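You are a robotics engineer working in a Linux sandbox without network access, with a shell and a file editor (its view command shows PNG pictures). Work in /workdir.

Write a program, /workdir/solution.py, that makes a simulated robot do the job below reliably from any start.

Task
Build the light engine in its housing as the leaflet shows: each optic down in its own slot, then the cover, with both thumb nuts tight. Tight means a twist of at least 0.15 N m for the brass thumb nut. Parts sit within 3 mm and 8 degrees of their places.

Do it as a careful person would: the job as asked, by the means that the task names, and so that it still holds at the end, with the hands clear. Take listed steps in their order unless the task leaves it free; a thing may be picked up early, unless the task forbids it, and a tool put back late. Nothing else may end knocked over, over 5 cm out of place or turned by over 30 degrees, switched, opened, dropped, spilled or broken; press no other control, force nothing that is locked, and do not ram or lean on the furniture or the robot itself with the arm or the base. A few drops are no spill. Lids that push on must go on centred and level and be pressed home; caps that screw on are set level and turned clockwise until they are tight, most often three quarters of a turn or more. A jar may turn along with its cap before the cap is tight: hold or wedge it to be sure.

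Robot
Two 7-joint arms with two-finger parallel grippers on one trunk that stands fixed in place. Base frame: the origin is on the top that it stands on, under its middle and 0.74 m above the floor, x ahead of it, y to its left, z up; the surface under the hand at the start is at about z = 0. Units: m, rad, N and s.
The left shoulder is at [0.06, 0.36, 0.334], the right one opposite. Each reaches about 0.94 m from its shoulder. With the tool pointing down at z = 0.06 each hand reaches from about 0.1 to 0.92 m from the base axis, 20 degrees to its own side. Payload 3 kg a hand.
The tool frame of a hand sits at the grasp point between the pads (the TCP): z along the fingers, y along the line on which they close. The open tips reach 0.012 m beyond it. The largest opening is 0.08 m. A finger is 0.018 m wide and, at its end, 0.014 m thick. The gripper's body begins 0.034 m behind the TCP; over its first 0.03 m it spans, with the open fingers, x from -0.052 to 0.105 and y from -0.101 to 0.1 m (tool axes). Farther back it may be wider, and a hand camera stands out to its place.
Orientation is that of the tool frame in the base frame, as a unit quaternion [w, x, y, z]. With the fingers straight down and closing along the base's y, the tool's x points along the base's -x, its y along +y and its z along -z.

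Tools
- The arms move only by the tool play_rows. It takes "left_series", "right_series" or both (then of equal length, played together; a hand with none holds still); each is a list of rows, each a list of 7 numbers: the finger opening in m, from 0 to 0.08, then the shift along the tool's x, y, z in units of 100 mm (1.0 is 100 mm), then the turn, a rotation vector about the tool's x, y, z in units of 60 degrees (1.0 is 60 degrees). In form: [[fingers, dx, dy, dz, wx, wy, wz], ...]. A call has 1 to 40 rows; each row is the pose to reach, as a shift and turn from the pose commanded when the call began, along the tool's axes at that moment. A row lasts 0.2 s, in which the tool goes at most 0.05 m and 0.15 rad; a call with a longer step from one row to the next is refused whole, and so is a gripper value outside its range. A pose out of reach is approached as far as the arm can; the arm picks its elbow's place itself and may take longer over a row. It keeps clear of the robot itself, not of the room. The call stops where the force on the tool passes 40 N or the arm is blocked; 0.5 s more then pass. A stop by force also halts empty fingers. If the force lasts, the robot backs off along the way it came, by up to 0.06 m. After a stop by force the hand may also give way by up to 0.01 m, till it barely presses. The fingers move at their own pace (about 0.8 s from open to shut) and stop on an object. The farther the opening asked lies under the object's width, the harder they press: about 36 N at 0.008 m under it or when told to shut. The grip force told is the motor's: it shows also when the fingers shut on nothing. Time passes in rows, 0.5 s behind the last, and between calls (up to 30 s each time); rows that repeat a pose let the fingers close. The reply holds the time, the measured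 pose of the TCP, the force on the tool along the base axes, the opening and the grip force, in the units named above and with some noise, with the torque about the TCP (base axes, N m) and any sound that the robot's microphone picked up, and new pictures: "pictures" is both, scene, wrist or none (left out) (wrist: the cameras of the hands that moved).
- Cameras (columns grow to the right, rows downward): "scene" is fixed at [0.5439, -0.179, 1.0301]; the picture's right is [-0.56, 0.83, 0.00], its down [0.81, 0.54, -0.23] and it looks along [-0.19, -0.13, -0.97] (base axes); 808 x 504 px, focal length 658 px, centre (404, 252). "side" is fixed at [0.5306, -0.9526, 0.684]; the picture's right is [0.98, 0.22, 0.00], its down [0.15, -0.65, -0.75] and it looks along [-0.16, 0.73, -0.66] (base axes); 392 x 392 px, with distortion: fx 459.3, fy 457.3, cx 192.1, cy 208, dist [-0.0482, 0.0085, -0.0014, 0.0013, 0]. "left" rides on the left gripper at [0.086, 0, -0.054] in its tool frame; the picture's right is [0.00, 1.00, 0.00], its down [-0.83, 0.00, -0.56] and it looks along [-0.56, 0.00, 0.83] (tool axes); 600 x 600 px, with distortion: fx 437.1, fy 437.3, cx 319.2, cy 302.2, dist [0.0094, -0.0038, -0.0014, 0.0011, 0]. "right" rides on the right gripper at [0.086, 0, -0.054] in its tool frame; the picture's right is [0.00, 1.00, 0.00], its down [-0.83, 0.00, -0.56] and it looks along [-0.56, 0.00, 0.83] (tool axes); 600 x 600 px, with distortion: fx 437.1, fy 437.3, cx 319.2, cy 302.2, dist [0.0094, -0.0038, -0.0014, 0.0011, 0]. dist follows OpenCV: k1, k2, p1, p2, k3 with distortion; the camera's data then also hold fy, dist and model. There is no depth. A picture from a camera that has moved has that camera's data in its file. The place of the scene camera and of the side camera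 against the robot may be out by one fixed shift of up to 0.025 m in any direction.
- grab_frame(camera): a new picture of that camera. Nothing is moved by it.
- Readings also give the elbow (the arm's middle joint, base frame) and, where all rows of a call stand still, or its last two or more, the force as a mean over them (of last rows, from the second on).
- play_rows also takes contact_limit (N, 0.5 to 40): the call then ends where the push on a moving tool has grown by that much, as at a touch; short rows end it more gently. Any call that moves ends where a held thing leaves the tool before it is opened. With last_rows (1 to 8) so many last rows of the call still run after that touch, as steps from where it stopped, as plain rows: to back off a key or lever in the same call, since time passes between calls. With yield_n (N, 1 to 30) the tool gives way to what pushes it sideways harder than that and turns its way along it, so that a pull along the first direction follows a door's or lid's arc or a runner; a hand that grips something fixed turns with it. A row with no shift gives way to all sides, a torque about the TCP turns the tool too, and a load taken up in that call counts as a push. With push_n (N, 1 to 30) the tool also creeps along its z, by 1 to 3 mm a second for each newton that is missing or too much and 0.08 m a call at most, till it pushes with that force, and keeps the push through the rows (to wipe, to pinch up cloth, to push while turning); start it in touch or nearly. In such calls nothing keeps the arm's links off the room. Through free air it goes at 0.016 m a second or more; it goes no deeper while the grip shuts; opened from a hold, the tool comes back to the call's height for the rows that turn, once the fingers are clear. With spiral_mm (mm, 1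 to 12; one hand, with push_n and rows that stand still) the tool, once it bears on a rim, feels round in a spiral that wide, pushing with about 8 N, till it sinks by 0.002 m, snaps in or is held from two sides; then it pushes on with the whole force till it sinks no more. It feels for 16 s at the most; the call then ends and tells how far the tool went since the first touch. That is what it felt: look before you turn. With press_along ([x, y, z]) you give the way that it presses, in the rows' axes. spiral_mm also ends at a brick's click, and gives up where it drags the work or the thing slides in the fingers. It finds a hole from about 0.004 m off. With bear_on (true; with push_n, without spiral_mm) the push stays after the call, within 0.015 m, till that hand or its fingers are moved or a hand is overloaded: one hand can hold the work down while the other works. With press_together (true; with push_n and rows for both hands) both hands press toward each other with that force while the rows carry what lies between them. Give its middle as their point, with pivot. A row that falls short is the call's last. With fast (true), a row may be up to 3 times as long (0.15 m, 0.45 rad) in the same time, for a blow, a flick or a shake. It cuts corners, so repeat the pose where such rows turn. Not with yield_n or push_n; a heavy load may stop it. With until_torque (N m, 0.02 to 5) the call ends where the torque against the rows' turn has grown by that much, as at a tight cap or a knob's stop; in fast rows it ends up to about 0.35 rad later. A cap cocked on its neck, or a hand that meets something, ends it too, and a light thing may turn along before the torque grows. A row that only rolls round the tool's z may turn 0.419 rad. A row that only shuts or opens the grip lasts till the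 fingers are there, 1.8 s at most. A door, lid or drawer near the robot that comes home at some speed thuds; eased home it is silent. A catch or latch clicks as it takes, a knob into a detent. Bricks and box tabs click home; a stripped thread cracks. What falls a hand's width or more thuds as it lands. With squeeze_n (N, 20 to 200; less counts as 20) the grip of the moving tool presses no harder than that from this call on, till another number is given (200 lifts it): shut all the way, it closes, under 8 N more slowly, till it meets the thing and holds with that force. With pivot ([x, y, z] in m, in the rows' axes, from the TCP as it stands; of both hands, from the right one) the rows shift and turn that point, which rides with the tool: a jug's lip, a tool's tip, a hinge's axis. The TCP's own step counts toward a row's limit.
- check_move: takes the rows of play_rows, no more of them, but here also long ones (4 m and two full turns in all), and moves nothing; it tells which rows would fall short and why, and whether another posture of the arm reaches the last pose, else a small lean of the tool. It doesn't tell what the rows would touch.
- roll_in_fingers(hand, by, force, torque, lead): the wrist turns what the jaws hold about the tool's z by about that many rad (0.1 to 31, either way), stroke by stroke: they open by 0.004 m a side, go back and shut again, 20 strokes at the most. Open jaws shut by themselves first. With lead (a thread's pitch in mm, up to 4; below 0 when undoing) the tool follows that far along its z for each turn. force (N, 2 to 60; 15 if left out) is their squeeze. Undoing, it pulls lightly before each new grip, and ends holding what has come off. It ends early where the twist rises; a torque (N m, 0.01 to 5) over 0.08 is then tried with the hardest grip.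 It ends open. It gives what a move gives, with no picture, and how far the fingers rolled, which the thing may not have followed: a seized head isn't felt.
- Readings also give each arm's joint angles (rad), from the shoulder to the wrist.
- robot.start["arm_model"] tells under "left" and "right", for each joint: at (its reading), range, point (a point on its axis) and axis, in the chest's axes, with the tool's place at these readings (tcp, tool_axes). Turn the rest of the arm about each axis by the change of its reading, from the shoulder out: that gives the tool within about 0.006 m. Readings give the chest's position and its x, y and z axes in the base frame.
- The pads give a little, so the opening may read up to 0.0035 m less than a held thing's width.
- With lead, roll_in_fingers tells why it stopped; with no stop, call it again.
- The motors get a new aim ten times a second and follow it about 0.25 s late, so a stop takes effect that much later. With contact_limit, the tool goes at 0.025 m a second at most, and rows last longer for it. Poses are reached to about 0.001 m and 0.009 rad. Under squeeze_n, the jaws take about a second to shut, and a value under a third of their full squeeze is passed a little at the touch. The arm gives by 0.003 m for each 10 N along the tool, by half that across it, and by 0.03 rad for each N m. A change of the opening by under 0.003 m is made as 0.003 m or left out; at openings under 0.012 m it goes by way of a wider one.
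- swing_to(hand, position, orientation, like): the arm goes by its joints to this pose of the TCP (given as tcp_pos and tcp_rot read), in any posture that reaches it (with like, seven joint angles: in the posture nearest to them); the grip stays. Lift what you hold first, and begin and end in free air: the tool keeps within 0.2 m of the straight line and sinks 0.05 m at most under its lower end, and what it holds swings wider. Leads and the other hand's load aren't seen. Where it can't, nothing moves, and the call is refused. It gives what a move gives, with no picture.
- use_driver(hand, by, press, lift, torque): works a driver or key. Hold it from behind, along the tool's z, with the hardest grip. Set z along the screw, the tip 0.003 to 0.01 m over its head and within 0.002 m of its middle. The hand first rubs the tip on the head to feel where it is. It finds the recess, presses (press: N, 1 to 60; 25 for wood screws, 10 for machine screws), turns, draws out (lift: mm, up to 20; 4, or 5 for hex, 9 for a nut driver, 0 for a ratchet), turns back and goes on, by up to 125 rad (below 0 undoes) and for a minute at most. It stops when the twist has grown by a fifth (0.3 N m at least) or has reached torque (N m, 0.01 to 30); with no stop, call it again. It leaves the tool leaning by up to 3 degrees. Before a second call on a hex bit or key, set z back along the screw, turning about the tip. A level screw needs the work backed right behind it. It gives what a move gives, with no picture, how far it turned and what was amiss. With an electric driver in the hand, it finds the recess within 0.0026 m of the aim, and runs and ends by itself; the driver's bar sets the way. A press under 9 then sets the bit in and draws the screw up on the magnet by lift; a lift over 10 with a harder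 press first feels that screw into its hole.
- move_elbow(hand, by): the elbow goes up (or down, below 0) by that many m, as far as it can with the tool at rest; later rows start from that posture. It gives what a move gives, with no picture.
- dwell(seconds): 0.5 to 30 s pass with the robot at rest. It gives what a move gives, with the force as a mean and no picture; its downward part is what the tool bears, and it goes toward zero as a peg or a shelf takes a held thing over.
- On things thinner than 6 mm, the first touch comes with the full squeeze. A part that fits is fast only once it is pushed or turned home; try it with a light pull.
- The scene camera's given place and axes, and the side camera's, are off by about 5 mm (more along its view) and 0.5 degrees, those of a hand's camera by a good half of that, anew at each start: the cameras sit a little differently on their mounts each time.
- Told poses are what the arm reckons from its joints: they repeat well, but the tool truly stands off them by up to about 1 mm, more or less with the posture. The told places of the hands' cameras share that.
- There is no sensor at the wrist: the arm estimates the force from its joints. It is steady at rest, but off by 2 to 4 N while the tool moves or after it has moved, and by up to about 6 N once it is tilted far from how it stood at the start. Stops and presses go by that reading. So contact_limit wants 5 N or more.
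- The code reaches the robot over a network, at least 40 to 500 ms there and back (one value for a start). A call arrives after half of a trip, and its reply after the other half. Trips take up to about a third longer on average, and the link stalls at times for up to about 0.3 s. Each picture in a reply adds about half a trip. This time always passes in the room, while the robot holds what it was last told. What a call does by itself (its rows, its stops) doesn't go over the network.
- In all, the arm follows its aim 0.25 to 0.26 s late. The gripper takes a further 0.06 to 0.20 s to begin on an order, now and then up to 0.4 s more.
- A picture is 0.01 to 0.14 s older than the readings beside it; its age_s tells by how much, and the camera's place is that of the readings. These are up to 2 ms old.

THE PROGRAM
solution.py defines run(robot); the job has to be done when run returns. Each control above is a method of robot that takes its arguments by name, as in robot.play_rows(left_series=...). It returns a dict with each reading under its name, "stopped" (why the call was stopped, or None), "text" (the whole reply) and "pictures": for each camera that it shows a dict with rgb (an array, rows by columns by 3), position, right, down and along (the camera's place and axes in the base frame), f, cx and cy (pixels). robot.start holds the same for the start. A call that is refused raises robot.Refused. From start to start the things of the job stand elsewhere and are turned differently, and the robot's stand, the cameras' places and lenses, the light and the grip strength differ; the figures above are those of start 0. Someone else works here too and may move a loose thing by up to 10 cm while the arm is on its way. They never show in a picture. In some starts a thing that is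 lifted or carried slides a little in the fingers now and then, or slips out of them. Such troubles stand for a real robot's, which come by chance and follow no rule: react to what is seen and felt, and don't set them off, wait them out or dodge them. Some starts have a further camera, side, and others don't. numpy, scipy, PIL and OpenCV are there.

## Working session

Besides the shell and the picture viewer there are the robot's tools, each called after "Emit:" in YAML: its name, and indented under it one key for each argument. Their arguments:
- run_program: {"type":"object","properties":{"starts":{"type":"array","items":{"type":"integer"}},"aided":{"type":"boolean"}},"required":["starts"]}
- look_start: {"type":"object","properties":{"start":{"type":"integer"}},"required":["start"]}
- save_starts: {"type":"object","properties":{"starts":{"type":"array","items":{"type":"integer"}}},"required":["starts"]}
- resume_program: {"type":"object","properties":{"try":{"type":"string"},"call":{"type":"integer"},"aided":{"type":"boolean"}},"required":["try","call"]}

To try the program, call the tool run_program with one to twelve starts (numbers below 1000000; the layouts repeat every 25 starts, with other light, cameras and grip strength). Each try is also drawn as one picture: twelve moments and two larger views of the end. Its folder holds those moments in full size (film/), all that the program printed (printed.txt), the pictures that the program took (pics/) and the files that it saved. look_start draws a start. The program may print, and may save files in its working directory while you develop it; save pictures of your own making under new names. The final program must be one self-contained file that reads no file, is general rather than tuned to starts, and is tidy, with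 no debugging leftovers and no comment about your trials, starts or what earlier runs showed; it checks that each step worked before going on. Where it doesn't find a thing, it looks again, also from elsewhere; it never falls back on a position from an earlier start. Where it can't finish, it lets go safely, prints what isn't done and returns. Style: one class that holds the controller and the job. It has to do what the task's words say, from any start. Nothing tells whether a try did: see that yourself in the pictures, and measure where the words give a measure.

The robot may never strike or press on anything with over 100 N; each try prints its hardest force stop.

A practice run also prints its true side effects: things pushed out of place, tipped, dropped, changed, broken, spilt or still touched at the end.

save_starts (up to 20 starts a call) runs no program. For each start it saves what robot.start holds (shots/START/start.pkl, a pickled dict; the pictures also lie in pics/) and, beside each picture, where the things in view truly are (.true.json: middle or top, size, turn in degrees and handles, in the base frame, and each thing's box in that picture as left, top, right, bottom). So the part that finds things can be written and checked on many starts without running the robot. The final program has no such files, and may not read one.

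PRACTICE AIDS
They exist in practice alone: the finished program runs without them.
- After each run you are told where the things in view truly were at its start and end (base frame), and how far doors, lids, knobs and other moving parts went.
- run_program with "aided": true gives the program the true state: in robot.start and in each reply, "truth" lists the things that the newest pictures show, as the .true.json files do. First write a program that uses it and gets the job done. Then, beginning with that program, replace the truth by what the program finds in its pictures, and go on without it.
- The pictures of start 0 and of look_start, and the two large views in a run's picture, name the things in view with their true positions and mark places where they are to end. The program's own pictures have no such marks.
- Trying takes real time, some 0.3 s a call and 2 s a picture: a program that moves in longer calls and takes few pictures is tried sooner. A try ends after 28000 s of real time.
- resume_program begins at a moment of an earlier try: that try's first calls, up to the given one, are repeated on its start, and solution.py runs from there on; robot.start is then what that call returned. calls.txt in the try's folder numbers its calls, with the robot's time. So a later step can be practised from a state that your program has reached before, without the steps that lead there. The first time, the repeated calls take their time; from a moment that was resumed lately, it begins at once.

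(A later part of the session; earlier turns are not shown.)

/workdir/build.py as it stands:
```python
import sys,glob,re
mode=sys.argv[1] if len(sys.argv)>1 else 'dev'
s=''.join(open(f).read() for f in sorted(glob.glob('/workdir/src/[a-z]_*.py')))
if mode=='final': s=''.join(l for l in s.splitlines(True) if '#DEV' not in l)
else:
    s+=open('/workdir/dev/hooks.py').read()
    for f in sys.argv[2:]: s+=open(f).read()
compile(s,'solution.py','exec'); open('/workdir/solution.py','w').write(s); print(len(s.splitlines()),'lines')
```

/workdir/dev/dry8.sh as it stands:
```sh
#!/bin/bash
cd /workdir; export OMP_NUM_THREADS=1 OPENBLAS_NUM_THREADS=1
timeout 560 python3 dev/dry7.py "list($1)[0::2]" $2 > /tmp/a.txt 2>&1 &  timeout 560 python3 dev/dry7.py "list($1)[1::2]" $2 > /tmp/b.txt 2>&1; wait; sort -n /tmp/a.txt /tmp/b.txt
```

Emit:
run_program:
  starts: [2,7,9]

```text
start 2: the program ran to its end; ended at 371 s after 170 calls; force stops 0; side effects: none; picture: runs/061_start2/film.png
truly, at the start (base frame, m): ultraviolet filter middle [0.504, -0.415, 0.027], turned -68.0 degrees; lens array middle [0.415, -0.451, 0.027], turned -68.0 degrees; lens array middle [0.469, -0.5, 0.027], turned -68.0 degrees; polarising converter middle [0.558, -0.465, 0.027], turned -68.0 degrees; condenser middle [0.38, -0.536, 0.027], turned -68.0 degrees; yellow colour splitter middle [0.439, -0.512, 0.027], turned -68.0 degrees; pink colour splitter middle [0.444, -0.439, 0.027], turned -68.0 degrees; fold mirror middle [0.355, -0.474, 0.027], turned -68.0 degrees; fold mirror middle [0.528, -0.477, 0.027], turned -68.0 degrees; fold mirror middle [0.534, -0.404, 0.027], turned -68.0 degrees; relay lens middle [0.474, -0.427, 0.027], turned -68.0 degrees;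 blue picture panel middle [0.499, -0.489, 0.034], turned -68.0 degrees; green picture panel middle [0.385, -0.463, 0.034], turned -68.0 degrees; red picture panel middle [0.409, -0.524, 0.034], turned -68.0 degrees; cross prism middle [0.512, -0.19, 0.017], turned -15.0 degrees; flanged objective middle [0.538, -0.257, 0.02], turned 114.0 degrees
truly, at the end (base frame, m): ultraviolet filter middle [0.504, -0.415, 0.027], turned -68.0 degrees; lens array middle [0.415, -0.451, 0.027], turned -68.0 degrees; lens array middle [0.469, -0.5, 0.027], turned -68.0 degrees; polarising converter middle [0.558, -0.465, 0.027], turned -68.0 degrees; condenser middle [0.38, -0.536, 0.027], turned -68.0 degrees; yellow colour splitter middle [0.439, -0.512, 0.027], turned -68.0 degrees; pink colour splitter middle [0.444, -0.439, 0.027], turned -68.0 degrees; fold mirror middle [0.355, -0.474, 0.027], turned -68.0 degrees; fold mirror middle [0.528, -0.477, 0.027], turned -68.0 degrees; fold mirror middle [0.534, -0.404, 0.027], turned -68.0 degrees; relay lens middle [0.474, -0.427, 0.027], turned -68.0 degrees; blue picture panel middle [0.499, -0.489, 0.034], turned -68.0 degrees; green picture panel middle [0.385, -0.463, 0.034], turned -68.0 degrees; red picture panel middle [0.409, -0.524, 0.034], turned -68.0 degrees; cross prism middle [0.512, -0.19, 0.017], turned -15.0 degrees; flanged objective middle [0.538, -0.257, 0.02], turned 114.0 degrees
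87 lay tilt43 w23 skew0 moved off 5 slant 90
114 steep 32 of 210 tilt32 w27 skew42 moved off 1 slant 90
142 steep 52 of 154 tilt52 w27 skew41 moved off 1 slant 90
170 steep 58 of 43 tilt58 w27 skew19 moved off 0 slant 90

start 7: the program ran to its end; ended at 514 s after 219 calls; force stops 0; side effects: none; picture: runs/061_start7/film.png
truly, at the start (base frame, m): ultraviolet filter middle [0.567, -0.426, 0.027], turned -66.0 degrees; lens array middle [0.48, -0.466, 0.027], turned -66.0 degrees; lens array middle [0.536, -0.513, 0.027], turned -66.0 degrees; polarising converter middle [0.623, -0.473, 0.027], turned -66.0 degrees; condenser middle [0.449, -0.553, 0.027], turned -66.0 degrees; yellow colour splitter middle [0.507, -0.526, 0.027], turned -66.0 degrees; pink colour splitter middle [0.509, -0.453, 0.027], turned -66.0 degrees; fold mirror middle [0.421, -0.493, 0.027], turned -66.0 degrees; fold mirror middle [0.594, -0.486, 0.027], turned -66.0 degrees; fold mirror middle [0.596, -0.413, 0.027], turned -66.0 degrees; relay lens middle [0.538, -0.44, 0.027], turned -66.0 degrees; blue picture panel middle [0.565, -0.5, 0.034], turned -66.0 degrees; green picture panel middle [0.45, -0.479, 0.034], turned -66.0 degrees; red picture panel middle [0.478, -0.539, 0.034], turned -66.0 degrees; cross prism middle [0.317, -0.425, 0.017], turned 119.0 degrees; flanged objective middle [0.275, -0.362, 0.02], turned 3.0 degrees
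truly, at the end (base frame, m): ultraviolet filter middle [0.567, -0.426, 0.027], turned -66.0 degrees; lens array middle [0.48, -0.466, 0.027], turned -66.0 degrees; lens array middle [0.536, -0.513, 0.027], turned -66.0 degrees; polarising converter middle [0.623, -0.473, 0.027], turned -66.0 degrees; condenser middle [0.449, -0.553, 0.027], turned -66.0 degrees; yellow colour splitter middle [0.507, -0.526, 0.027], turned -66.0 degrees; pink colour splitter middle [0.509, -0.453, 0.027], turned -66.0 degrees; fold mirror middle [0.421, -0.493, 0.027], turned -66.0 degrees; fold mirror middle [0.594, -0.486, 0.027], turned -66.0 degrees; fold mirror middle [0.596, -0.413, 0.027], turned -66.0 degrees; relay lens middle [0.538, -0.44, 0.027], turned -66.0 degrees; blue picture panel middle [0.565, -0.5, 0.034], turned -66.0 degrees; green picture panel middle [0.45, -0.479, 0.034], turned -66.0 degrees; red picture panel middle [0.478, -0.539, 0.034], turned -66.0 degrees; cross prism middle [0.314, -0.434, 0.017], turned 119.0 degrees; flanged objective middle [0.275, -0.362, 0.02], turned 3.0 degrees
124 lay tilt28 w23 skew0 the nut slipped out of the fingers off 158 slant 180
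152 steep 32 of 28 tilt32 w25 skew0 moved off 1 slant 180
181 lay tilt50 w23 skew0 moved off 4 slant 90
219 steep 52 of 155 tilt52 w26 skew17 moved off 3 slant 90
steep 58 of 39 no plan

start 9: the program ran to its end; ended at 441 s after 196 calls; force stops 0; side effects: none; picture: runs/061_start9/film.png
truly, at the start (base frame, m): ultraviolet filter middle [0.55, -0.403, 0.027], turned -66.0 degrees; lens array middle [0.462, -0.443, 0.027], turned -66.0 degrees; lens array middle [0.519, -0.49, 0.027], turned -66.0 degrees; polarising converter middle [0.606, -0.45, 0.027], turned -66.0 degrees; condenser middle [0.431, -0.529, 0.027], turned -66.0 degrees; yellow colour splitter middle [0.49, -0.503, 0.027], turned -66.0 degrees; pink colour splitter middle [0.491, -0.429, 0.027], turned -66.0 degrees; fold mirror middle [0.404, -0.469, 0.027], turned -66.0 degrees; fold mirror middle [0.577, -0.463, 0.027], turned -66.0 degrees; fold mirror middle [0.579, -0.39, 0.027], turned -66.0 degrees; relay lens middle [0.52, -0.416, 0.027], turned -66.0 degrees; blue picture panel middle [0.548, -0.476, 0.034], turned -66.0 degrees; green picture panel middle [0.433, -0.456, 0.034], turned -66.0 degrees; red picture panel middle [0.46, -0.516, 0.034], turned -66.0 degrees; cross prism middle [0.115, -0.201, 0.017], turned 54.0 degrees; flanged objective middle [0.04, -0.133, 0.02], turned 26.0 degrees
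truly, at the end (base frame, m): ultraviolet filter middle [0.55, -0.403, 0.027], turned -66.0 degrees; lens array middle [0.462, -0.443, 0.027], turned -66.0 degrees; lens array middle [0.519, -0.49, 0.027], turned -66.0 degrees; polarising converter middle [0.606, -0.45, 0.027], turned -66.0 degrees; condenser middle [0.431, -0.529, 0.027], turned -66.0 degrees; yellow colour splitter middle [0.49, -0.503, 0.027], turned -66.0 degrees; pink colour splitter middle [0.491, -0.429, 0.027], turned -66.0 degrees; fold mirror middle [0.404, -0.469, 0.027], turned -66.0 degrees; fold mirror middle [0.577, -0.463, 0.027], turned -66.0 degrees; fold mirror middle [0.579, -0.39, 0.027], turned -66.0 degrees; relay lens middle [0.52, -0.416, 0.027], turned -66.0 degrees; blue picture panel middle [0.548, -0.476, 0.034], turned -66.0 degrees; green picture panel middle [0.433, -0.456, 0.034], turned -66.0 degrees; red picture panel middle [0.46, -0.516, 0.034], turned -66.0 degrees; cross prism middle [0.115, -0.201, 0.017], turned 54.0 degrees; flanged objective middle [0.04, -0.133, 0.02], turned 26.0 degrees
93 lay tilt28 w23 skew0 moved off 3 slant 90
124 steep 32 of 213 tilt32 w23 skew61 moved off 9 slant 90
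161 steep 52 of 157 tilt52 w22 skew75 moved off 1 slant 90
196 steep 58 of 44 tilt58 w21 skew75 moved off 2 slant 90
```

```bash
cd /workdir; time bash dev/dry8.sh "range(40)" | awk '{print}' | cut -c1-110
```

```text
0 body 8s [0, 0, 19] >90(52,w23,least4) cost 133 
<string>:1668: UserWarning: Gimbal lock detected. Setting third angle to zero since it is not possible to uniq
<string>:1668: UserWarning: Gimbal lock detected. Setting third angle to zero since it is not possible to uniq
1 housing 15s [0, 0, 255] >90(0,w19,least4) cost 58 
2 housing 29s [0, 0, 0, 0, 0] FAIL
3 housing 13s [0, 0, 22] >90(0,w26,least4) cost 60 
4 housing 4s [40] >13(51,w23,least22) cost 118 *
5 body 13s [0, 0, 150] >90(25,w20,least4) cost 69 
6 housing 4s [0, 22] >90(5,w23,least22) cost 89 *
7 housing 27s [0, 0, 0, 0, 4] >90(0,w23,least4) cost 128 *
8 body 4s [6] >13(51,w23,least22) cost 90 
9 body 13s [0, 0, 38] >90(45,w27,least4) cost 144 *
10 housing 17s [0, 0, 138] >90(0,w19,least4) cost 55 
11 leaflet 15s [0, 0, 194] >90(25,w20,least4) cost 65 
12 housing 28s [0, 0, 0, 0, 0] FAIL
13 housing 26s [0, 0, 0, 0, 4] >90(0,w19,least4) cost 119 *
14 housing 10s [0, 0, 8] >90(0,w23,least4) cost 134 *
15 body 8s [0, 0, 2] >90(32,w26,least4) cost 139 *
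16 housing 10s [0, 0, 4] >90(0,w23,least4) cost 119 *
17 housing 26s [0, 0, 0, 0, 0] FAIL
18 housing 12s [0, 0, 26] >90(0,w26,least4) cost 90 
19 leaflet 12s [0, 0, 66] >90(0,w21,least4) cost 63 
20 housing 4s [1] >90(10,w23,least22) cost 54 
21 leaflet 3s [7] >13(51,w23,least22) cost 70 
22 housing 6s [25] >90(18,w23,least22) cost 84 *
23 housing 15s [0, 0, 203] >90(0,w20,least4) cost 61 
24 housing 13s [0, 0, 76] >90(0,w22,least4) cost 63 
25 housing 10s [0, 0, 1] >90(45,w17,least4) cost 179 *
26 leaflet 12s [0, 0, 69] >90(0,w27,least4) cost 63 
27 housing 3s [0, 2] >90(5,w23,least22) cost 103 *
28 housing 4s [8] >90(16,w23,least22) cost 39 
29 housing 14s [0, 0, 338] >90(0,w19,least4) cost 65 
30 leaflet 11s [0, 0, 31] >90(0,w26,least4) cost 62 
31 housing 12s [0, 0, 114] >90(0,w27,least4) cost 81 
32 housing 10s [0, 0, 21] >90(25,w19,least4) cost 138 *
33 body 7s [0, 0, 15] >90(52,w27,least4) cost 86 
34 body 10s [0, 0, 4] >90(45,w21,least4) cost 116 
35 body 9s [0, 0, 21] >90(45,w20,least4) cost 99 
36 housing 12s [0, 0, 76] >90(0,w20,least4) cost 62 
37 housing 11s [0, 0, 43] >90(0,w23,least4) cost 85 
38 housing 24s [0, 0, 0, 0, 0] FAIL
39 housing 12s [0, 0, 151] >90(0,w19,least4) cost 59 
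real	4m33.770s
user	8m27.342s
sys	0m2.026s
```

```bash
cd /workdir; python3 build.py final; cat src/a_geom.py; sed -n 1,170p src/b_shapes.py
```

```text
2004 lines
"""Builds the light engine: sixteen optics into their slots, the cover, two thumb nuts.

Every thing is described by a few convex solids. These serve to find it in a
picture, to fit its outline there, and to keep hands and loads clear of it.
Lengths are in millimetres, angles in degrees, poses are 4 x 4 matrices.
"""

from contextlib import suppress
from functools import lru_cache
from itertools import islice, product
from types import SimpleNamespace as Record

import cv2
import numpy as np
from numpy.linalg import inv, norm
from scipy.optimize import least_squares
from scipy.spatial import ConvexHull
from scipy.spatial.transform import Rotation

# ---------------------------------------------------------------- geometry

CORNERS = np.array(list(product((-1.0, 1.0), repeat=3)))
LATTICE = np.array(list(product(np.linspace(-1, 1, 13), repeat=3)))
ROUND_LATTICE = LATTICE[norm(LATTICE[:, :2], axis=1) < 1.02]
DOWN = np.diag([-1.0, 1.0, -1.0, 1.0])


def shift(x=0.0, y=0.0, z=0.0):
    pose = np.eye(4)
    pose[:3, 3] = x, y, z
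    return pose


def turn(axis, degrees):
    i, j = {"x": (1, 2), "y": (2, 0), "z": (0, 1)}[axis]
    cos, sin = np.cos(np.radians(degrees)), np.sin(np.radians(degrees))
    pose = np.eye(4)
    pose[i, i], pose[i, j], pose[j, i], pose[j, j] = cos, -sin, sin, cos
    return pose


def level(x, y, z=0.0, yaw=0.0):
    return shift(x, y, z) @ turn("z", yaw)


def nudge(step):
    """The pose of a shift and a rotation vector, given as six numbers."""
    pose = shift(*step[:3])
    pose[:3, :3] = Rotation.from_rotvec(step[3:], degrees=True).as_matrix()
    return pose


def step_of(pose):
    return np.r_[pose[:3, 3], Rotation.from_matrix(pose[:3, :3]).as_rotvec(degrees=True)]


def between(start, goal, pace=40.0):
    """Poses along the straight way to the goal, one for each row of a move."""
    step = step_of(inv(start) @ goal)
    count = int(max(norm(step[:3]) / pace, norm(step[3:]) / 8)) + 1
    return [start @ nudge(step * (index + 1) / count) for index in range(count)]


def carry(pose, points):
    return np.asarray(points) @ pose[:3, :3].T + pose[:3, 3]


def unit(vectors):
    return vectors / np.sqrt(np.square(vectors).sum(axis=-1, keepdims=True) + 1e-18)


def yaw_of(pose):
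    return np.degrees(np.arctan2(pose[1, 0], pose[0, 0]))


def slant(pose):
    return np.degrees(np.arccos(np.clip(pose[2, 2], -1, 1)))


def distance(a, b):
    return norm(a[:3, 3] - b[:3, 3])


def angle(a, b):
    return np.degrees(np.arccos(np.clip((np.sum(a[:3, :3] * b[:3, :3]) - 1) / 2, -1, 1)))


def boxes_of(shape, pose):
    """Boxes are a pair of arrays: their poses and their half sizes."""
    return pose @ shape.frames, shape.halves


def joined(groups):
    groups = [(np.zeros((0, 4, 4)), np.zeros((0, 3))), *groups]
    return np.concatenate([g[0] for g in groups]), np.concatenate([g[1] for g in groups])


def lowest(frames, halves):
    return np.min(frames[:, 2, 3] - np.sum(np.abs(frames[:, 2, :3]) * halves, axis=1))


def clearance(these, those, enough=40.0):
    """A lower bound of the gap between two sets of boxes, by separating axes."""
    (frames_a, halves_a), (frames_b, halves_b) = these, those
    apart = frames_a[:, None, :3, 3] - frames_b[None, :, :3, 3]
    outside = np.abs(np.einsum("abi,bij->abj", apart, frames_b[:, :3, :3])) - halves_b
    rough = norm(np.maximum(outside, 0), axis=2) - norm(halves_a, axis=1)[:, None]
    a, b = np.nonzero(rough < enough)
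    if not len(a):
        return enough
    axes_a, axes_b = frames_a[a, :3, :3], frames_b[b, :3, :3]
    rows_a, rows_b = axes_a.transpose(0, 2, 1), axes_b.transpose(0, 2, 1)
    crossed = np.cross(rows_a[:, :, None], rows_b[:, None]).reshape(-1, 9, 3)
    axes = np.concatenate([rows_a, rows_b, unit(crossed + 1e-7)], axis=1)
    gaps = (np.abs(axes @ apart[a, b, :, None])
            - np.abs(axes @ axes_a) @ halves_a[a, :, None]
            - np.abs(axes @ axes_b) @ halves_b[b, :, None])
    return min(enough, gaps.max(axis=(1, 2)).min())


def laid(form, pose, height=0.0):
    """The nearest pose in which a shape lies at rest on a level surface."""
    facets = ConvexHull(form.points - form.middle).equations
    axis = np.argmax(np.abs(pose[2, :3]))
    base = pose[:3, :3] @ facets[np.argmax(facets[:, axis] / facets[:, 3] * pose[2, axis]), :3]
    middle = carry(pose, form.middle)
    lean = unit(np.cross(base, (0, 0, -1))) * np.degrees(np.arccos(min(-base[2], 1)))
    pose = nudge([*middle, *lean]) @ shift(*-middle) @ pose
    return shift(z=height - carry(pose, form.points)[:, 2].min()) @ pose


def grounded(form, pose):
    """The pose with the same turn in which a shape touches the table with its middle over the origin."""
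    return shift(*-carry(pose, form.middle)[:2], -carry(pose, form.points)[:, 2].min()) @ pose


def rests_of(form):
    """The six ways in which a shape can lie on the table: upright first, upside down last."""
    turns = [turn(axis, degrees) for axis, degrees in zip("xxxyyx", (0, 90, -90, 90, -90, 180))]
    return [laid(form, pose @ shift(*-form.middle)) for pose in turns]


def tipped(form, rest):
    """A way to lie and, for a stubby shape, the poses on an edge from which it drops into it."""
    size = np.ptp(carry(rest, form.points), axis=0)
    leans = product("xy", (-13, 13)) if size.min() > .55 * size[2] else ()
    leaning = [turn(axis, degrees) @ rest for axis, degrees in leans]
    return [shift(z=-carry(pose, form.points)[:, 2].min()) @ pose for pose in (rest, *leaning)]


def sunk(form, pose, covered):
    """The pose in which a shape that sinks straight down meets a box or the table."""
    while (gap := min(lowest(*boxes_of(form, pose)), clearance(boxes_of(form, pose), covered))) > .5:
        pose = shift(z=-gap) @ pose
    return pose


def top_foremost(form, pose, before):
    """Of the two ends of a plain plate that has toppled, takes the one for its top that likely is."""
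    way = carry(pose, form.middle) - carry(before, form.middle)
    if pose[:3, 2] @ (before[:3, 2] + .5 * unit(way * (1, 1, 0))) > 0:
        return pose
    return pose @ shift(*2 * form.middle) @ turn("x", 180)


def rests_on(form, pose, covered, leeway):
    """Tells whether a shape could lie so: it touches the table or a box and cuts into neither.

    The table gets more leeway, as its height is known only through the arm's own reckoning.
    """
    frames, halves = boxes_of(form, pose)
    height = .6 * carry(pose, form.points)[:, 2].min()
    large = [array[covered[1].max(axis=1) > 8] for array in covered]
    return (min(height, clearance((frames, form.cores), large) + 1) > -leeway
            and min(height, clearance((frames, halves), covered)) < leeway)


def blocked(eye, points, boxes, margin=0.0):
    """Tells for each box and each point whether the box stands between it and the eye."""
    result = np.zeros((len(boxes[0]), len(points)), bool)
    rays = (points - eye).T
    for row, frame, half in zip(result, *boxes):
        origin = ((eye - frame[:3, 3]) @ frame[:3, :3])[:, None]
        pace = 1 / (frame[:3, :3].T @ rays + 1e-9)
        middle, spread = -origin * pace, (half + margin)[:, None] * np.abs(pace)
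        enters, leaves = (middle - spread).max(axis=0), (middle + spread).min(axis=0)
        row[:] = (enters < leaves) & (enters < 1) & (leaves > 0)
    return result


# ---------------------------------------------------------------- shapes

# Colours are ratios to the colour of the table.
BLACK, DARK, GREY, WHITE = (.22, .22, .22), (.4, .4, .4), (.85, .87, .85), (1.45, 1.45, 1.45)
SILVER, GLASS, CYAN = (1.3, 1.32, 1.28), (1.2, 1.3, 1.3), (1.25, 1.38, 1.4)
BEIGE, BRASS = (1.2, 1.15, 1.05), (1.65, 1.3, .48)
RED, GREEN, BLUE = (1.25, .28, .28), (.28, .8, .36), (.25, .45, .95)
ORANGE, PINK = (1.1, .5, .25), (1.4, .65, .9)
YELLOW, PURPLE = (1.4, 1.15, .25), (.65, .35, 1.0)


def bold(colour):
    return np.ptp(colour) > .3


def solid(frame, half, points, colour, outline):
    """outline tells what shows of the solid's outline: None, all of it ("plain"),
    its long "sides", or the long sides of "bright" paint on a darker ground.
    """
    return Record(frame=frame, half=np.array(half, float), points=carry(frame, points),
                  colour=colour, outline=outline, round=len(points) > 24)


def block(xs, ys, zs, colour=GREY, outline=None, bevel=0.0, at=np.eye(4)):
    low, high = np.sort([xs, ys, zs]).T
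    half = (high - low) / 2
    points = np.concatenate([CORNERS * (half - bevel * (1 - axis)) for axis in np.eye(3)])
    return solid(at @ shift(*(low + half)), half, np.unique(points, axis=0), colour, outline)


def drum(radius, zs, colour=GREY, outline=None, at=np.eye(4)):
    half = (zs[1] - zs[0]) / 2
    points = [(radius * np.cos(a), radius * np.sin(a), z)
              for a in np.radians(np.arange(0, 360, 10)) for z in (-half, half)]
    return solid(at @ shift(z=zs[0] + half), (radius, radius, half), points, colour, outline)


def column(radius, zs, at=np.eye(4)):
    """An eight-sided stand-in for a round obstacle."""
    return [block(span(2 * radius), span(.83 * radius), zs, at=at @ turn("z", yaw))
            for yaw in (0, 45, 90, 135)]


def span(size):
    return -size / 2, size / 2


def shape(solids, period=360):
    """period is the turn about z after which the shape looks the same; 0 if it is round.

    A long shape is looked at from farther off, which leaves more doubt about its place.
    """
    points = np.concatenate([s.points for s in solids])
    tint = max((s.colour for s in solids if s.outline == "plain"), key=np.ptp, default=GREY)
    return Record(solids=solids, period=period, points=points, tint=tint, bold=bold(tint),
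                  middle=(points.min(axis=0) + points.max(axis=0)) / 2, doubt=max(2.5, np.ptp(points) / 75),
                  frames=np.array([s.frame for s in solids]),
                  halves=np.array([s.half for s in solids]),
                  cores=np.array([s.half * ((.7, .7, 1) if s.round else 1) for s in solids]))


# Flat optics: width, thickness and colour.
PLATES = {
    "red panel": (28, 6, RED), "green panel": (28, 6, GREEN), "blue panel": (28, 6, BLUE),
    "mirror": (42, 5, SILVER), "relay lens": (28, 6, ORANGE),
    "pink splitter": (42, 5, PINK), "yellow splitter": (42, 5, YELLOW),
    "lens array": (36, 6, GLASS), "ultraviolet filter": (36, 5, PURPLE),
    "condenser": (36, 8, BLACK), "converter": (36, 8, BRASS),
}
FLOOR, GUIDE_TOP, POST_TOP, STUD_TOP = 12.0, 27.0, 50.5, 63.0
COVER_THICKNESS = 4.0
COVER_HOLES = [(x, 0, COVER_THICKNESS) for x in (-149, 149)]
SURFACES = (0, COVER_THICKNESS, 8, FLOOR, GUIDE_TOP, POST_TOP + COVER_THICKNESS)
# A nut meets its thread at this height over the cover; it is held at NUT_PINCH over its foot.
THREAD_HEIGHT, THREAD_PITCH, NUT_PINCH = 4.8, .8, 16.5

# The leaflet's steps in order, each with its place in the housing. The housing's
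# origin lies under the prism; x runs away from the lamp, y away from the objective.
STEPS = [
    ("prism", level(0, 0, FLOOR)),
    ("red panel", level(24, 0, FLOOR, 90)),
    ("green panel", level(0, 24, FLOOR)),
    ("blue panel", level(-24, 0, FLOOR, 90)),
    ("mirror", level(-53, 0, FLOOR, -45)),
    ("mirror", level(53, 0, FLOOR, 45)),
    ("mirror", level(53, 68, FLOOR, -45)),
    ("relay lens", level(53, 34, FLOOR)),
    ("pink splitter", level(0, 68, FLOOR, -45)),
    ("yellow splitter", level(-53, 68, FLOOR, -45)),
    ("lens array", level(-170, 68, FLOOR, 90)),
    ("lens array", level(-146, 68, FLOOR, 90)),
    ("ultraviolet filter", level(-194, 68, FLOOR, 90)),
    ("condenser", level(-96, 68, FLOOR, 90)),
    ("converter", level(-122, 68, FLOOR, 90)),
    ("objective", level(0, -53, FLOOR)),
    ("cover", level(-62, 68, POST_TOP)),
    ("nut", level(-211, 68, POST_TOP + COVER_THICKNESS)),
    ("nut", level(87, 68, POST_TOP + COVER_THICKNESS)),
]
OPTICS = 16

# The rack has a holder made to measure for each flat optic.
RACK_ROWS = {
    -33: ("mirror", "green panel", "lens array", "pink splitter", "relay lens",
          "ultraviolet filter", "mirror"),
    33: ("condenser", "red panel", "yellow splitter", "lens array", "blue panel",
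         "mirror", "converter"),
}
HOLDERS = [(name, level(x, 32 * (index - 3), 8))
           for x, row in RACK_ROWS.items() for index, name in enumerate(row)]


def guides(width, thickness, height, at, colour):
    return [block((side * (width / 2 - 3.7), side * (width / 2 + 3.3)), span(thickness + 6.6),
                  (0, height), colour, at=at) for side in (-1, 1)]


def plate_solids(name, at=np.eye(4)):
    width, thickness, colour = PLATES[name]
    if "panel" in name:
        windows = [block(span(19), (y, y), (11, 26), WHITE, "sides", at=at) for y in span(thickness + .2)]
        return [block(span(width), span(thickness), (0, 37), WHITE, "plain", 1.3, at),
                block(span(18), span(4.6), (35, 51), colour, "plain", 1, at), *windows]
    # A mirror's narrow sides show their surroundings; the rims of its faces stand out better.
    rims = [block(span(width - 1.2), (y, y), (.6, 37.4), colour, "plain", at=at)
            for y in span(thickness + .2) if name == "mirror"]
    return [block(span(width), span(thickness), (0, 38), colour, "plain", .8, at), *rims]


def housing_shape():
    solids = [block((-232, 109), (37, 99), (0, 8), WHITE, bevel=1.2),
              block((-82, 82), (-75, 37), (0, 8), WHITE, bevel=1.2),
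              block((-219, 96), (41, 95), (8, FLOOR), DARK),
              block((-79, 79), (-33, 41), (8, FLOOR), DARK),
              block((-26, 26), (-75, -33), (8, FLOOR), DARK, "plain", .5)]
    walls = [((-219, 96), (92, 95)), ((-219, -76), (41, 44)), ((76, 96), (41, 44)),
             ((-79, -76), (-33, 41)), ((76, 79), (-33, 41)),
             ((-79, -27), (-33, -30)), ((27, 79), (-33, -30))]
    solids += [block(xs, ys, (FLOOR, 22), BLACK) for xs, ys in walls]
    beams = [((-189, -176), (67, 69), WHITE), ((-164, -152), (67, 69), WHITE),
             ((-140, -129), (67, 69), WHITE), ((-115, -103), (67, 69), WHITE),
             ((-89, -62), (67, 69), WHITE), ((-44, -9), (67, 69), YELLOW),
             ((9, 44), (67, 69), RED), ((-54, -52), (9, 59), BLUE), ((-1, 1), (30, 59), GREEN),
             ((52, 54), (9, 28), RED), ((52, 54), (40, 59), RED),
             ((-44, -30), (-1, 1), BLUE), ((30, 44), (-1, 1), RED)]
    solids += [block(xs, ys, (FLOOR + .1, FLOOR + .1), colour, "bright") for xs, ys, colour in beams]
    for name, place in STEPS:
        if name in PLATES:
            width, thickness, colour = PLATES[name]
            solids += guides(width, thickness, GUIDE_TOP - FLOOR, place, DARK)
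            if colour is not BLACK:
                solids.append(block(span(width), span(thickness + 3), (.2, .2), colour, "bright", at=place))
        elif name == "nut":
            foot = shift(*place[:2, 3])
            solids += [drum(6.5, (FLOOR, POST_TOP), DARK, at=foot),
                       drum(2.5, (POST_TOP, STUD_TOP), SILVER, at=foot)]
    solids += guides(44, 5, 12, level(0, -25, FLOOR), DARK)
    solids += [block((8.3, 16.3), (8.3, 16.3), (FLOOR, 19), DARK, at=turn("z", yaw))
               for yaw in (0, 90, 180, 270)]
    return shape(solids)


def rack_shape():
    solids = [block(span(128), span(224), (0, 8), BEIGE, "plain", 1.2)]
    for name, place in HOLDERS:
        solids += guides(*PLATES[name][:2], 9, place, BEIGE)
    return shape(solids)


@lru_cache(maxsize=256)
```

```bash
cd /workdir; cat src/c_vision.py
```

```text
# ---------------------------------------------------------------- vision


def project(view, points, frame=None):
    """Pixels of points in the base frame."""
    frame = view.frame if frame is None else frame
    local = (points - frame[:3, 3]) @ frame[:3, :3]
    depth = np.maximum(local[..., 2], 1.0)
    x, y = local[..., 0] / depth, local[..., 1] / depth
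    k1, k2, p1, p2, k3 = view.dist
    u, v = np.clip(x, -1, 1), np.clip(y, -1, 1)
    r = u * u + v * v
    gain = 1 + r * (k1 + r * (k2 + r * k3))
    return np.stack([view.fx * (x * gain + 2 * p1 * u * v + p2 * (r + 2 * u * u)) + view.cx,
                     view.fy * (y * gain + p1 * (r + 2 * v * v) + 2 * p2 * u * v) + view.cy], axis=-1)


def inside(view, pixels, border=3):
    size = np.array(view.image.shape[1::-1])
    return ((pixels > border) & (pixels < size - 1 - border)).all(axis=-1)


def colours_at(image, pixels):
    return cv2.remap(image, pixels.astype(np.float32), None, cv2.INTER_LINEAR,
                     borderMode=cv2.BORDER_REPLICATE)


def tones(ratios):
    """Lightness and two hues, all of them zero for the bare table."""
    red, green, blue = np.moveaxis(np.log((np.asarray(ratios, np.float32) + .25) / 1.25), -1, 0)
    return np.stack([(red + green + blue) / 3, 2 * (red - green), red + green - 2 * blue], axis=-1)


def table_colour(view, covered):
    """The commonest colour of the bench in front of the robot."""
    points = np.array(list(product(range(100, 600, 10), range(-450, 450, 10), [0.0])))
    points = points[inside(view, project(view, points))]
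    points = points[~blocked(view.frame[:3, 3], points, covered).any(axis=0)]
    colours = colours_at(view.image, project(view, points)[None]) if len(points) > 50 else view.image
    return np.median(colours, axis=(0, 1)) + .1


def plan_view(view, centre, radius, cell, covered):
    """The picture laid onto the table, as tones; what the covered boxes hide is blanked."""
    steps = np.arange(-int(radius / cell), int(radius / cell) + 1) * cell
    grid = np.stack(np.broadcast_arrays(centre[0] + steps, centre[1] + steps[:, None], 0.0), axis=-1)
    eye = view.frame[:3, 3]
    pixels = project(view, grid)
    seen = inside(view, pixels) & (norm(grid[..., :2] - eye[:2], axis=-1) < 1.7 * eye[2])
    thin = max(1, round(4 / cell))
    clear = seen[::thin, ::thin].copy()
    clear[clear] = ~blocked(eye, grid[::thin, ::thin][clear], covered, 3.0).any(axis=0)
    seen &= np.kron(clear, np.ones((thin, thin), bool))[:len(steps), :len(steps)]
    if seen.sum() < 100:
        return None
    blur = max(.4, .4 * cell * view.fx / eye[2])
    flat = colours_at(cv2.GaussianBlur(view.image, (0, 0), blur), pixels)
    values = tones(flat / view.table)
    bare = seen & (np.abs(values[..., 0]) < .4) & (norm(values[..., 1:], axis=-1) < .12)
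    window = (int(120 / cell),) * 2
    share = cv2.blur(bare.astype(np.float32), window)[..., None]
    values -= cv2.blur(values * bare[..., None], window) / (share + .02)
    return Record(values=values * seen[..., None], grid=grid, cell=cell, eye=eye, seen=seen)


def sketch(form, pose, plan, anchor, half):
    """Draws a shape as the plan view would show it; gives its tones and the area around it."""
    image = np.zeros((2 * half + 1, 2 * half + 1, 4), np.float32)
    eye = plan.eye
    points = carry(pose, form.points)
    cast = eye[:2] + (points[:, :2] - eye[:2]) * eye[2] / np.maximum(eye[2] - points[:, 2:], 20)
    pixels = np.round(((cast - anchor) / plan.cell + half) * 16).astype(np.int32)
    cuts = np.cumsum([len(s.points) for s in form.solids])[:-1]
    groups, heights = np.split(pixels, cuts), np.split(points[:, 2], cuts)
    lit, shaded = tones(np.multiply.outer([1, .55], [s.colour for s in form.solids])).tolist()
    centres = carry(pose, form.frames[:, :3, 3])
    for index in np.argsort(centres[:, 2] - .001 * norm(centres - eye, axis=1)):
        corners = groups[index]
        if form.solids[index].outline == "plain":
            cv2.fillConvexPoly(image, cv2.convexHull(corners), (*shaded[index], 1), cv2.LINE_8, 4)
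            corners = corners[heights[index] > heights[index].max() - 2]
        cv2.fillConvexPoly(image, cv2.convexHull(corners), (*lit[index], 1), cv2.LINE_8, 4)
    area = cv2.dilate(image[..., 3], cv2.getStructuringElement(cv2.MORPH_ELLIPSE, (9, 9)))
    return cv2.GaussianBlur(image[..., :3], (0, 0), .6), area


def detect(view, form, centre, radius, covered, rest=np.eye(4), sweep=360):
    """Seeks a shape that lies on the table as in rest, turned by up to sweep degrees.

    Gives (likeness, pose) pairs, the best first.
    """
    points = carry(rest, form.points)
    size, height = norm(points[:, :2], axis=1).max(), min(points[:, 2].max(), 50)
    cell = float(np.clip(size / 20, 1.5, 5))
    half = int((size + 1.2 * points[:, 2].max()) / cell) + 6
    tile = int(np.clip(3 * cell * view.frame[2, 3] / height, 20, 250) / cell)
    plan = plan_view(view, centre, radius + (half + 2) * cell, cell, covered)
    if plan is None:
        return []
    energy = np.sum(plan.values ** 2, axis=-1)
    weight = np.where(plan.seen, 1, min(1, 30 / size)).astype(np.float32)
    stir = cv2.blur(energy, (int(size / cell) + 1,) * 2)
    last = len(energy) - half - 1

    def match(row, col, reach, yaws):
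        top, left = max(row - reach, half), max(col - reach, half)
        window = np.s_[top - half:min(row + reach, last) + half + 1,
                       left - half:min(col + reach, last) + half + 1]
        anchor, found = plan.grid[row, col, :2], []
        for yaw in yaws:
            image, area = sketch(form, level(*anchor, 0, yaw) @ rest, plan, anchor, half)
            shared = cv2.matchTemplate(plan.values[window], image, cv2.TM_CCORR)
            total = (cv2.matchTemplate(energy[window], area, cv2.TM_CCORR)
                     + cv2.matchTemplate(weight[window], np.sum(image ** 2, axis=-1), cv2.TM_CCORR))
            _, best, _, (x, y) = cv2.minMaxLoc(2 * shared / total)
            found.append((best, top + y, left + x, yaw))
        return max(found)

    pace = float(np.clip(1200 / size, 7.5, 22.5))
    starts = range(min(half + tile, len(energy) // 2), last + tile, 2 * tile)
    turns = np.arange(0, np.clip(form.period, 1, sweep), pace)
    rough = [match(min(row, last), min(col, last), tile, turns)
             for row, col in product(starts, repeat=2)
             if stir[max(row - tile, 0):row + tile, max(col - tile, 0):col + tile].max() > .012]
    results = []
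    for _, row, col, yaw in sorted(rough, reverse=True)[:4]:
        likeness, row, col, yaw = match(row, col, 6, yaw + pace * np.linspace(-.75, .75, 7))
        results.append((likeness, level(*plan.grid[row, col], yaw) @ rest))
    return sorted(results, key=lambda result: -result[0])


def detect_leaflet(views, housing):
    """The pose behind the housing with paper on the sheet's lower half and none around it."""
    dice = np.random.default_rng(0)
    spots = dice.uniform((-260, -50, 0), (260, 150, 0), (500, 3))
    on_sheet, spots = (np.abs(spots[:, 0]) < 210) & (spots[:, 1] > 0), carry(EASEL, spots)
    maps = []
    for view in views:
        light, red, yellow = np.moveaxis(tones(cv2.blur(view.image, (3, 3)) / view.table), -1, 0)
        paper, table = (yellow > .15) & (np.abs(red) < .3), (yellow < .08) & (np.abs(light) < .25)
        maps.append(np.pad(np.dstack([paper, table])[1:-1, 1:-1], ((1, 1), (1, 1), (0, 0))))
    best = np.array([-60.0, 190, 0, 0])
    for scale in (1, .4, .15, .05):
        trials = best + scale * dice.standard_normal((1000, 4)) * (80, 60, 0, 8)
        points = np.array([carry(housing @ level(*trial), spots) for trial in trials])
        paper, table = np.moveaxis(sum(colours_at(np.float32(marks), project(view, points))
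                                       for view, marks in zip(views, maps)), -1, 0)
        best = trials[np.argmax(np.where(on_sheet, paper - .5 * table, -paper).sum(axis=1))]
    return housing @ level(*best)


def outline_samples(view, form, pose, covered):
    """Visible points on the outlines of a shape's solids, with their outward normals."""
    points, tangents, owners = [], [], []
    for index, piece in enumerate(form.solids):
        if not piece.outline:
            continue
        corners = project(view, carry(pose, piece.points))
        ring = cv2.convexHull(corners.astype(np.float32), returnPoints=False)[:, 0]
        starts, ends = piece.points[ring], piece.points[np.roll(ring, -1)]
        lengths = norm(ends - starts, axis=1)
        pitch = 4 * distance(pose @ piece.frame, view.frame) / view.fx
        marks = np.arange(pitch / 2, lengths.sum(), pitch)
        side = np.searchsorted(np.cumsum(lengths), marks)
        share = ((np.cumsum(lengths)[side] - marks) / lengths[side])[:, None]
        keep = (lengths[side] > 11.5) | (piece.outline == "plain")
        points.append((starts[side] * share + ends[side] * (1 - share))[keep])
        tangents.append(unit(ends - starts)[side][keep])
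        owners.append(np.full(keep.sum(), index))
    points, tangents, owners = map(np.concatenate, (points, tangents, owners))
    world, eye = carry(pose, points), view.frame[:3, 3]
    pixels = project(view, world)
    normals = unit(project(view, carry(pose, points + tangents)) - pixels)[:, ::-1] * (1, -1)
    own = blocked(eye, world, boxes_of(form, pose), -.05)
    own[owners, np.arange(len(owners))] = False
    keep = inside(view, pixels) & ~own.any(axis=0) & ((world - eye) @ view.frame[:3, 2] > 20)
    keep[keep] = ~blocked(eye, world[keep] + 2 * unit(eye - world[keep]), covered, .5).any(axis=0)
    return Record(points=points[keep], tangents=tangents[keep], pixels=pixels[keep], normals=normals[keep],
                  outlines=np.array([s.outline for s in form.solids])[owners[keep]],
                  colours=np.array([s.colour for s in form.solids])[owners[keep]])


def same_hue(seen, painted, faintest=.4):
    """Tells where colours in a picture may be those of a paint, in light or in shade."""
    seen, painted = tones(seen)[..., 1:], tones(painted)[..., 1:]
    depth = np.sum(seen * painted, axis=-1) / (np.sum(painted ** 2, axis=-1) + 1e-9)
    return norm(seen - np.clip(depth, faintest, 1.8)[..., None] * painted, axis=-1) < .4


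def hues_agree(view, samples, form, pose):
    """Tells for each sample whether the right hue shows inside the outline, and a bold one ends there."""
    inner = samples.pixels[:, None] - np.c_[2:5] * samples.normals[:, None]
    outer = samples.pixels[:, None] + np.c_[4:16:2] * samples.normals[:, None]
    within, around = (colours_at(view.image, pixels) / view.table for pixels in (inner, outer))
    sides = ConvexHull(project(view, carry(pose, form.points))).equations
    beside = np.max(outer @ sides[:, :2].T + sides[:, 2], axis=-1) > 3
    spills = form.bold & (np.sum(beside & same_hue(around, form.tint, .6), axis=1) > 1)
    right = same_hue(within.mean(axis=1), samples.colours) | same_hue(within.mean(axis=1), form.tint)
    return right & ~spills | (samples.outlines != "plain")


def edge_strengths(view, samples, offsets):
    """How sharply the picture changes at each offset along each sample's normal."""
    reach = np.r_[offsets[0] - 1, offsets[0] - .5, offsets, offsets[-1] + .5, offsets[-1] + 1]
    line = samples.pixels[:, None] + reach[:, None] * samples.normals[:, None]
    along = (samples.normals[:, ::-1] * (1, -1))[:, None]
    profile = np.mean([colours_at(view.image, line + k * along) for k in (-2, -1, 0, 1, 2)], axis=0)
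    profile = np.sqrt(profile / view.table + .1)
    change = profile[:, :-4] - profile[:, 4:]
    lighter = change.mean(axis=2)
    strength = np.sqrt(lighter ** 2 + 2 * np.sum((change - lighter[..., None]) ** 2, axis=2))
    return np.where((samples.outlines == "bright")[:, None] & (lighter < 0), 0, strength)


def edge_peaks(strength, offsets):
    """The exact offset of each local maximum, and its worth from 0 to 1."""
    before, here, after = strength[:, :-2], strength[:, 1:-1], strength[:, 2:]
    peak = (here >= before) & (here > after) & (here > .012)
    exact = offsets[1:-1] + .25 * (before - after) / np.minimum(before - 2 * here + after, -1e-6) * peak
    rival = cv2.dilate(here, np.ones((1, 13), np.uint8))
    return exact, peak * here / (here + .03) * np.sqrt(here / (rival + 1e-6))


def fit(views, form, pose, slack, covered):
    """Moves a shape until its outline lies on the edges in the pictures.

    slack holds the doubt about the pose along and about the base axes. In the result,
    support is the part of the outline that met an edge, share the part that met an
    unexplained edge of the right hue, and proof grows with the length of these.
    """
    pivot, slack = shift(*carry(pose, form.middle)), np.asarray(slack, float)
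    dice = np.random.default_rng(0)
    step, result = np.zeros(6), Record(pose=pose, support=0.0, proof=0.0, share=0.0, count=0, matches=[])
    for stage in range(4):
        current = pivot @ nudge(step * slack) @ inv(pivot) @ pose
        seen = [(v, outline_samples(v, form, current, joined([covered, v.robot]))) for v in views]
        seen = [(view, samples) for view, samples in seen if len(samples.points)]
        if sum(len(samples.points) for _, samples in seen) < 12:
            return result
        moves = [pivot @ nudge((step + .01 * e) * slack) @ inv(pivot) @ pose for e in np.eye(6)]
        slopes = np.concatenate([
            np.stack([np.sum((project(view, carry(m, s.points)) - s.pixels) * s.normals, axis=1)
                      for m in moves], axis=1) * 100 for view, s in seen])
        spread = (1.0, .3, 0, 0)[stage]
        reach = int(np.clip(2.5 * spread * norm(slopes, axis=1).max(), 6, 60))
        offsets = np.arange(-reach, reach + .1, .5)
        exact, worth = edge_peaks(np.concatenate([edge_strengths(*pair, offsets) for pair in seen]), offsets)
        rows, change = np.arange(len(worth)), np.zeros(6)
        for scale, blur in ((spread, 1.8), (spread / 3, 1.2), (spread / 8, .8)) if spread else ():
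            field = np.max([np.roll(worth, k, axis=1) * np.exp(-(k / 2 / blur) ** 2 / 2)
                            for k in range(-8, 9)], axis=0)
            field[:, [0, -1]] = 0
            trials = np.vstack([change, change + scale * dice.standard_normal((3000, 6))])
            some = rows[::len(rows) // 300 + 1]
            cells = np.clip(np.round(2 * (trials @ slopes[some].T + reach)) - 1, 0, worth.shape[1] - 1)
            merit = field[some, cells.astype(int)].mean(axis=1)
            change = trials[np.argmax(merit - .004 * np.sum((step + trials)[:, slack > 0] ** 2, axis=1))]
        for width in (1.5, 1.0, .7, .7):
            misses = exact - (slopes @ change)[:, None]
            best = np.argmax(worth * np.exp(-(misses / (2 * width)) ** 2 / 2), axis=1)
            miss, target = misses[rows, best], exact[rows, best]
            weight = worth[rows, best] / (1 + (miss / width) ** 2) ** 2
            normal = slopes.T @ (slopes * weight[:, None]) + np.eye(6)
            change = np.linalg.solve(normal, slopes.T @ (weight * target) - step)
        step = step + change
    met = (np.abs(miss) < 1.2) & (worth[rows, best] > .3)
    cuts = np.cumsum([len(samples.points) for _, samples in seen])[:-1]
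    matches = [Record(view=view, points=s.points[ok], normals=s.normals[ok],
                      pixels=(s.pixels + offset[:, None] * s.normals)[ok])
               for (view, s), ok, offset in zip(seen, np.split(met, cuts), np.split(target, cuts))]
    hues = [hues_agree(*pair, form, current) for pair in seen]
    telling = [1 - hue * colours_at(view.mask, s.pixels[None])[0] for hue, (view, s) in zip(hues, seen)]
    sure = np.array([weight @ (ok & hue) for weight, ok, hue in zip(telling, np.split(met, cuts), hues)])
    told = np.array([weight.sum() for weight in telling])
    share = .7 * sure.sum() / (told.sum() + 10) + .3 * np.min((sure + 5) / (told + 8))
    return Record(pose=pivot @ nudge(step * slack) @ inv(pivot) @ pose, support=met.mean(),
                  proof=told.sum() * (share - .45), share=share, count=len(met), matches=matches)


def convincing(form, found):
    """A grey shape needs more of its outline met than a coloured one, as chance gives it more."""
    return found.share > (.5 if form.bold else .6)


def silhouette(view, boxes):
    image = np.zeros(view.image.shape[:2], np.float32)
    for frame, half in zip(*boxes):
        points = carry(frame, LATTICE * (1.03 * half + .5))
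        points = points[carry(inv(view.frame), points)[:, 2] > 10]
        if len(points):
            cv2.fillConvexPoly(image, cv2.convexHull(np.round(project(view, points)).astype(np.int32)), 1)
    return image


def near_hue(view, colour, faintest=.4):
    ratios = cv2.GaussianBlur(view.image, (0, 0), 1) / view.table
    return cv2.dilate(np.float32(same_hue(ratios, colour, faintest)), np.ones((7, 7)))


def masked(view, form, framed, filled, alike):
    """A view that makes little of the edges of the framed boxes and disregards the filled ones.

    A shape's bold tint counts even there, except in the boxes of things that are tinted alike.
    """
    mask = np.zeros(view.image.shape[:2], np.float32)
    for frame, half in zip(*framed):
        corners = carry(frame, CORNERS * half)
        if carry(inv(view.frame), corners)[:, 2].min() > 10:
            pixels = np.round(project(view, corners)).astype(np.int32)
            cv2.polylines(mask, [pixels[[0, 1, 3, 2, 0, 4, 5, 1, 3, 7, 5, 4, 6, 2, 6, 7]]], False, .7, 3)
    mask = np.maximum(mask, silhouette(view, joined([filled, view.robot])))
    mask *= 1 - form.bold * near_hue(view, form.tint, .6)
    return Record(**{**vars(view), "mask": np.maximum(mask, silhouette(view, alike))})


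def edge_maps(view, colour, blur):
    """For each of eight directions, how near each pixel lies to an edge of the colour across it."""
    tinted = near_hue(view, colour)
    telling = (tinted - bold(colour) * cv2.erode(tinted, np.ones((15, 15)))) * (1 - view.mask)
    down, right = np.gradient(np.sqrt(cv2.GaussianBlur(view.image, (0, 0), 1) / view.table + .1), axis=(0, 1))
    straight, skew = (cv2.GaussianBlur(term.sum(axis=2), (0, 0), 1.5)
                      for term in (right ** 2 - down ** 2, 2 * right * down))
    strength, direction = np.hypot(straight, skew) * telling, np.arctan2(skew, straight) / 2
    maps = []
    for way in np.arange(8) * np.pi / 8:
        edges = strength / (strength + 6e-5) * np.exp(-(np.sin(direction - way) / .3) ** 2)
        near = cv2.GaussianBlur(cv2.dilate(edges, np.ones((int(blur) | 1,) * 2, np.uint8)), (0, 0), .6 * blur)
        maps.append((near - .7 * cv2.blur(near, (int(12 * blur),) * 2)) * (1 - view.mask))
    return np.pad(np.float32(maps)[:, 1:-1, 1:-1], ((0, 0), (1, 1), (1, 1)))


def rough_poses(views, form, centre, covered, turns, count):
    """Poses round a centre, turned in any of the given ways, whose outline lies near edges."""
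    poses = [grounded(form, pose) for pose in turns]
    tiles = carry(shift(*centre[:2]), list(product((-80, 0, 80), (-80, 0, 80), [10])))
    grid = np.array(list(product(range(-38, 40, 4), range(-38, 40, 4), (-10, -2, 3, 9, 17, 44))))
    merits = np.zeros((len(tiles), len(poses), len(grid)), np.float32)
    for view in views:
        maps = edge_maps(view, form.solids[0].colour, 2.5 * view.fx / norm(view.frame[:3, 3] - centre))
        stride, strokes = (1, maps.shape[2]), []
        for pose in poses:
            samples = outline_samples(view, form, shift(*centre[:2]) @ pose, joined([]))
            some = np.arange(24) * len(samples.points) // 24
            strokes.append(carry(pose, [samples.points[some], (samples.points + samples.tangents)[some]]))
        for tile, merit in zip(tiles, merits):
            starts, ends = np.moveaxis(project(view, tile + strokes), 1, 0)
            x, y = np.moveaxis(ends - starts, -1, 0)
            ways = np.round(np.arctan2(x, -y) * 8 / np.pi).astype(int) % 8
            offsets = np.round(starts - project(view, tile)).astype(int) @ stride + ways * maps[0].size
            anchors = np.round(project(view, tile + grid)).astype(int)
            seen, anchors = inside(view, anchors, 20), anchors @ stride
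            for row, offset in zip(merit, offsets):
                row += maps.take(offset[:, None] + anchors, mode="clip").mean(axis=0) * seen
    best, spots = merits.max(axis=2), []
    for tile, index in zip(*np.unravel_index(np.argsort(-best, axis=None)[:3000], best.shape)):
        spot = tiles[tile] + grid[merits[tile, index].argmax()]
        if len(spots) < count and sum(norm((spot - other)[:2]) < 12 for other in spots) < 4:
            if rests_on(form, shift(*spot) @ poses[index], covered, 7):
                spots.append(spot)
                yield shift(*spot) @ poses[index]


def any_poses(views, form, centre, covered):
    """Rough poses of a shape that has fallen: lying flat, or turned any way."""
    flat = [turn("z", yaw) @ rest for rest in rests_of(form) for yaw in range(0, 360, 8)]
    leaning = [nudge([0, 0, 0, *spin]) for spin in Rotation.random(2000, 0).as_rotvec(degrees=True)]
    return [*rough_poses(views, form, centre, covered, flat, 12),
            *rough_poses(views, form, centre, covered, leaning, 24)]


def flat_poses(form, pose, covered):
    """The poses over or under the given one in which a shape lies flat on something."""
    rests = (laid(form, pose, height) for height in SURFACES)
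    return [rest for rest in rests if rests_on(form, rest, covered, 1)]


def settle(views, form, guesses, covered):
    """The best fit from any of the guesses, also tried in the quarter turns that look alike."""
    def best(poses, slack, earlier=()):
        fits = [*earlier, *(fit(views, form, pose, slack, covered) for pose in poses)]
        return sorted((found for found in fits if rests_on(form, found.pose, covered, form.doubt)),
                      key=lambda found: -found.proof)

    def flat(poses):
        return [rest for pose in poses for rest in flat_poses(form, pose, covered)]

    size = np.ptp(form.points, axis=0)
    turns = [nudge([*form.middle, *quarter.as_rotvec(degrees=True)]) @ shift(*-form.middle)
             for quarter in Rotation.create_group("O") if np.abs(np.abs(quarter.apply(size)) - size).max() < 11]
    dice, slack = np.random.default_rng(0), np.array([2, 2, 2.5, *[min(6, 400 / size.max())] * 3])
    fits = best(flat(guesses), slack * (1, 1, .2, .1, .1, 1), best(guesses, 1.3 * slack))
    fits = best([found.pose for found in fits[:6]], slack, fits)
    for _ in range(3):
        jolts = [shift(*form.middle) @ nudge(dice.normal(0, 1.3 * slack)) @ shift(*-form.middle)
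                 for _ in range(8)]
        fits = best([found.pose @ jolt for found in fits[:2] for jolt in jolts], slack, fits)
        others = [found.pose @ other for found in fits[:1] for other in turns]
        fits = best(flat(others), slack * (1, 1, .2, .1, .1, 1), best(others, slack, fits))
    return (*best([found.pose for found in fits[:6]], .3 * slack), Record(pose=None, share=0.0, proof=0.0))[0]


def right_way_up(views, form, pose):
    """Corrects the pose of a lying objective: its foot is on top if it hides the ring's ribs."""
    over = shift(*form.middle) @ turn("y", 180) @ shift(*-form.middle)
    upright = max(pose, pose @ over, key=lambda way: way[2, 2])
    lines = carry(upright, RIB_LINES)
    at_foot, beside = sum(np.diff(colours_at(view.image, project(view, lines)).mean(axis=2)).std(axis=1)
                          for view in views)
    return upright if at_foot > .55 * beside else upright @ over
```

```bash
cd /workdir; mkdir -p keep/v9 && cp src/*.py keep/v9/ && cp solution.py keep/v9/solution_final.py; python3 build.py dev; df -h /workdir | tail -1
```

```text
2111 lines
/dev/vda        252G   11G   71G  14% /
```

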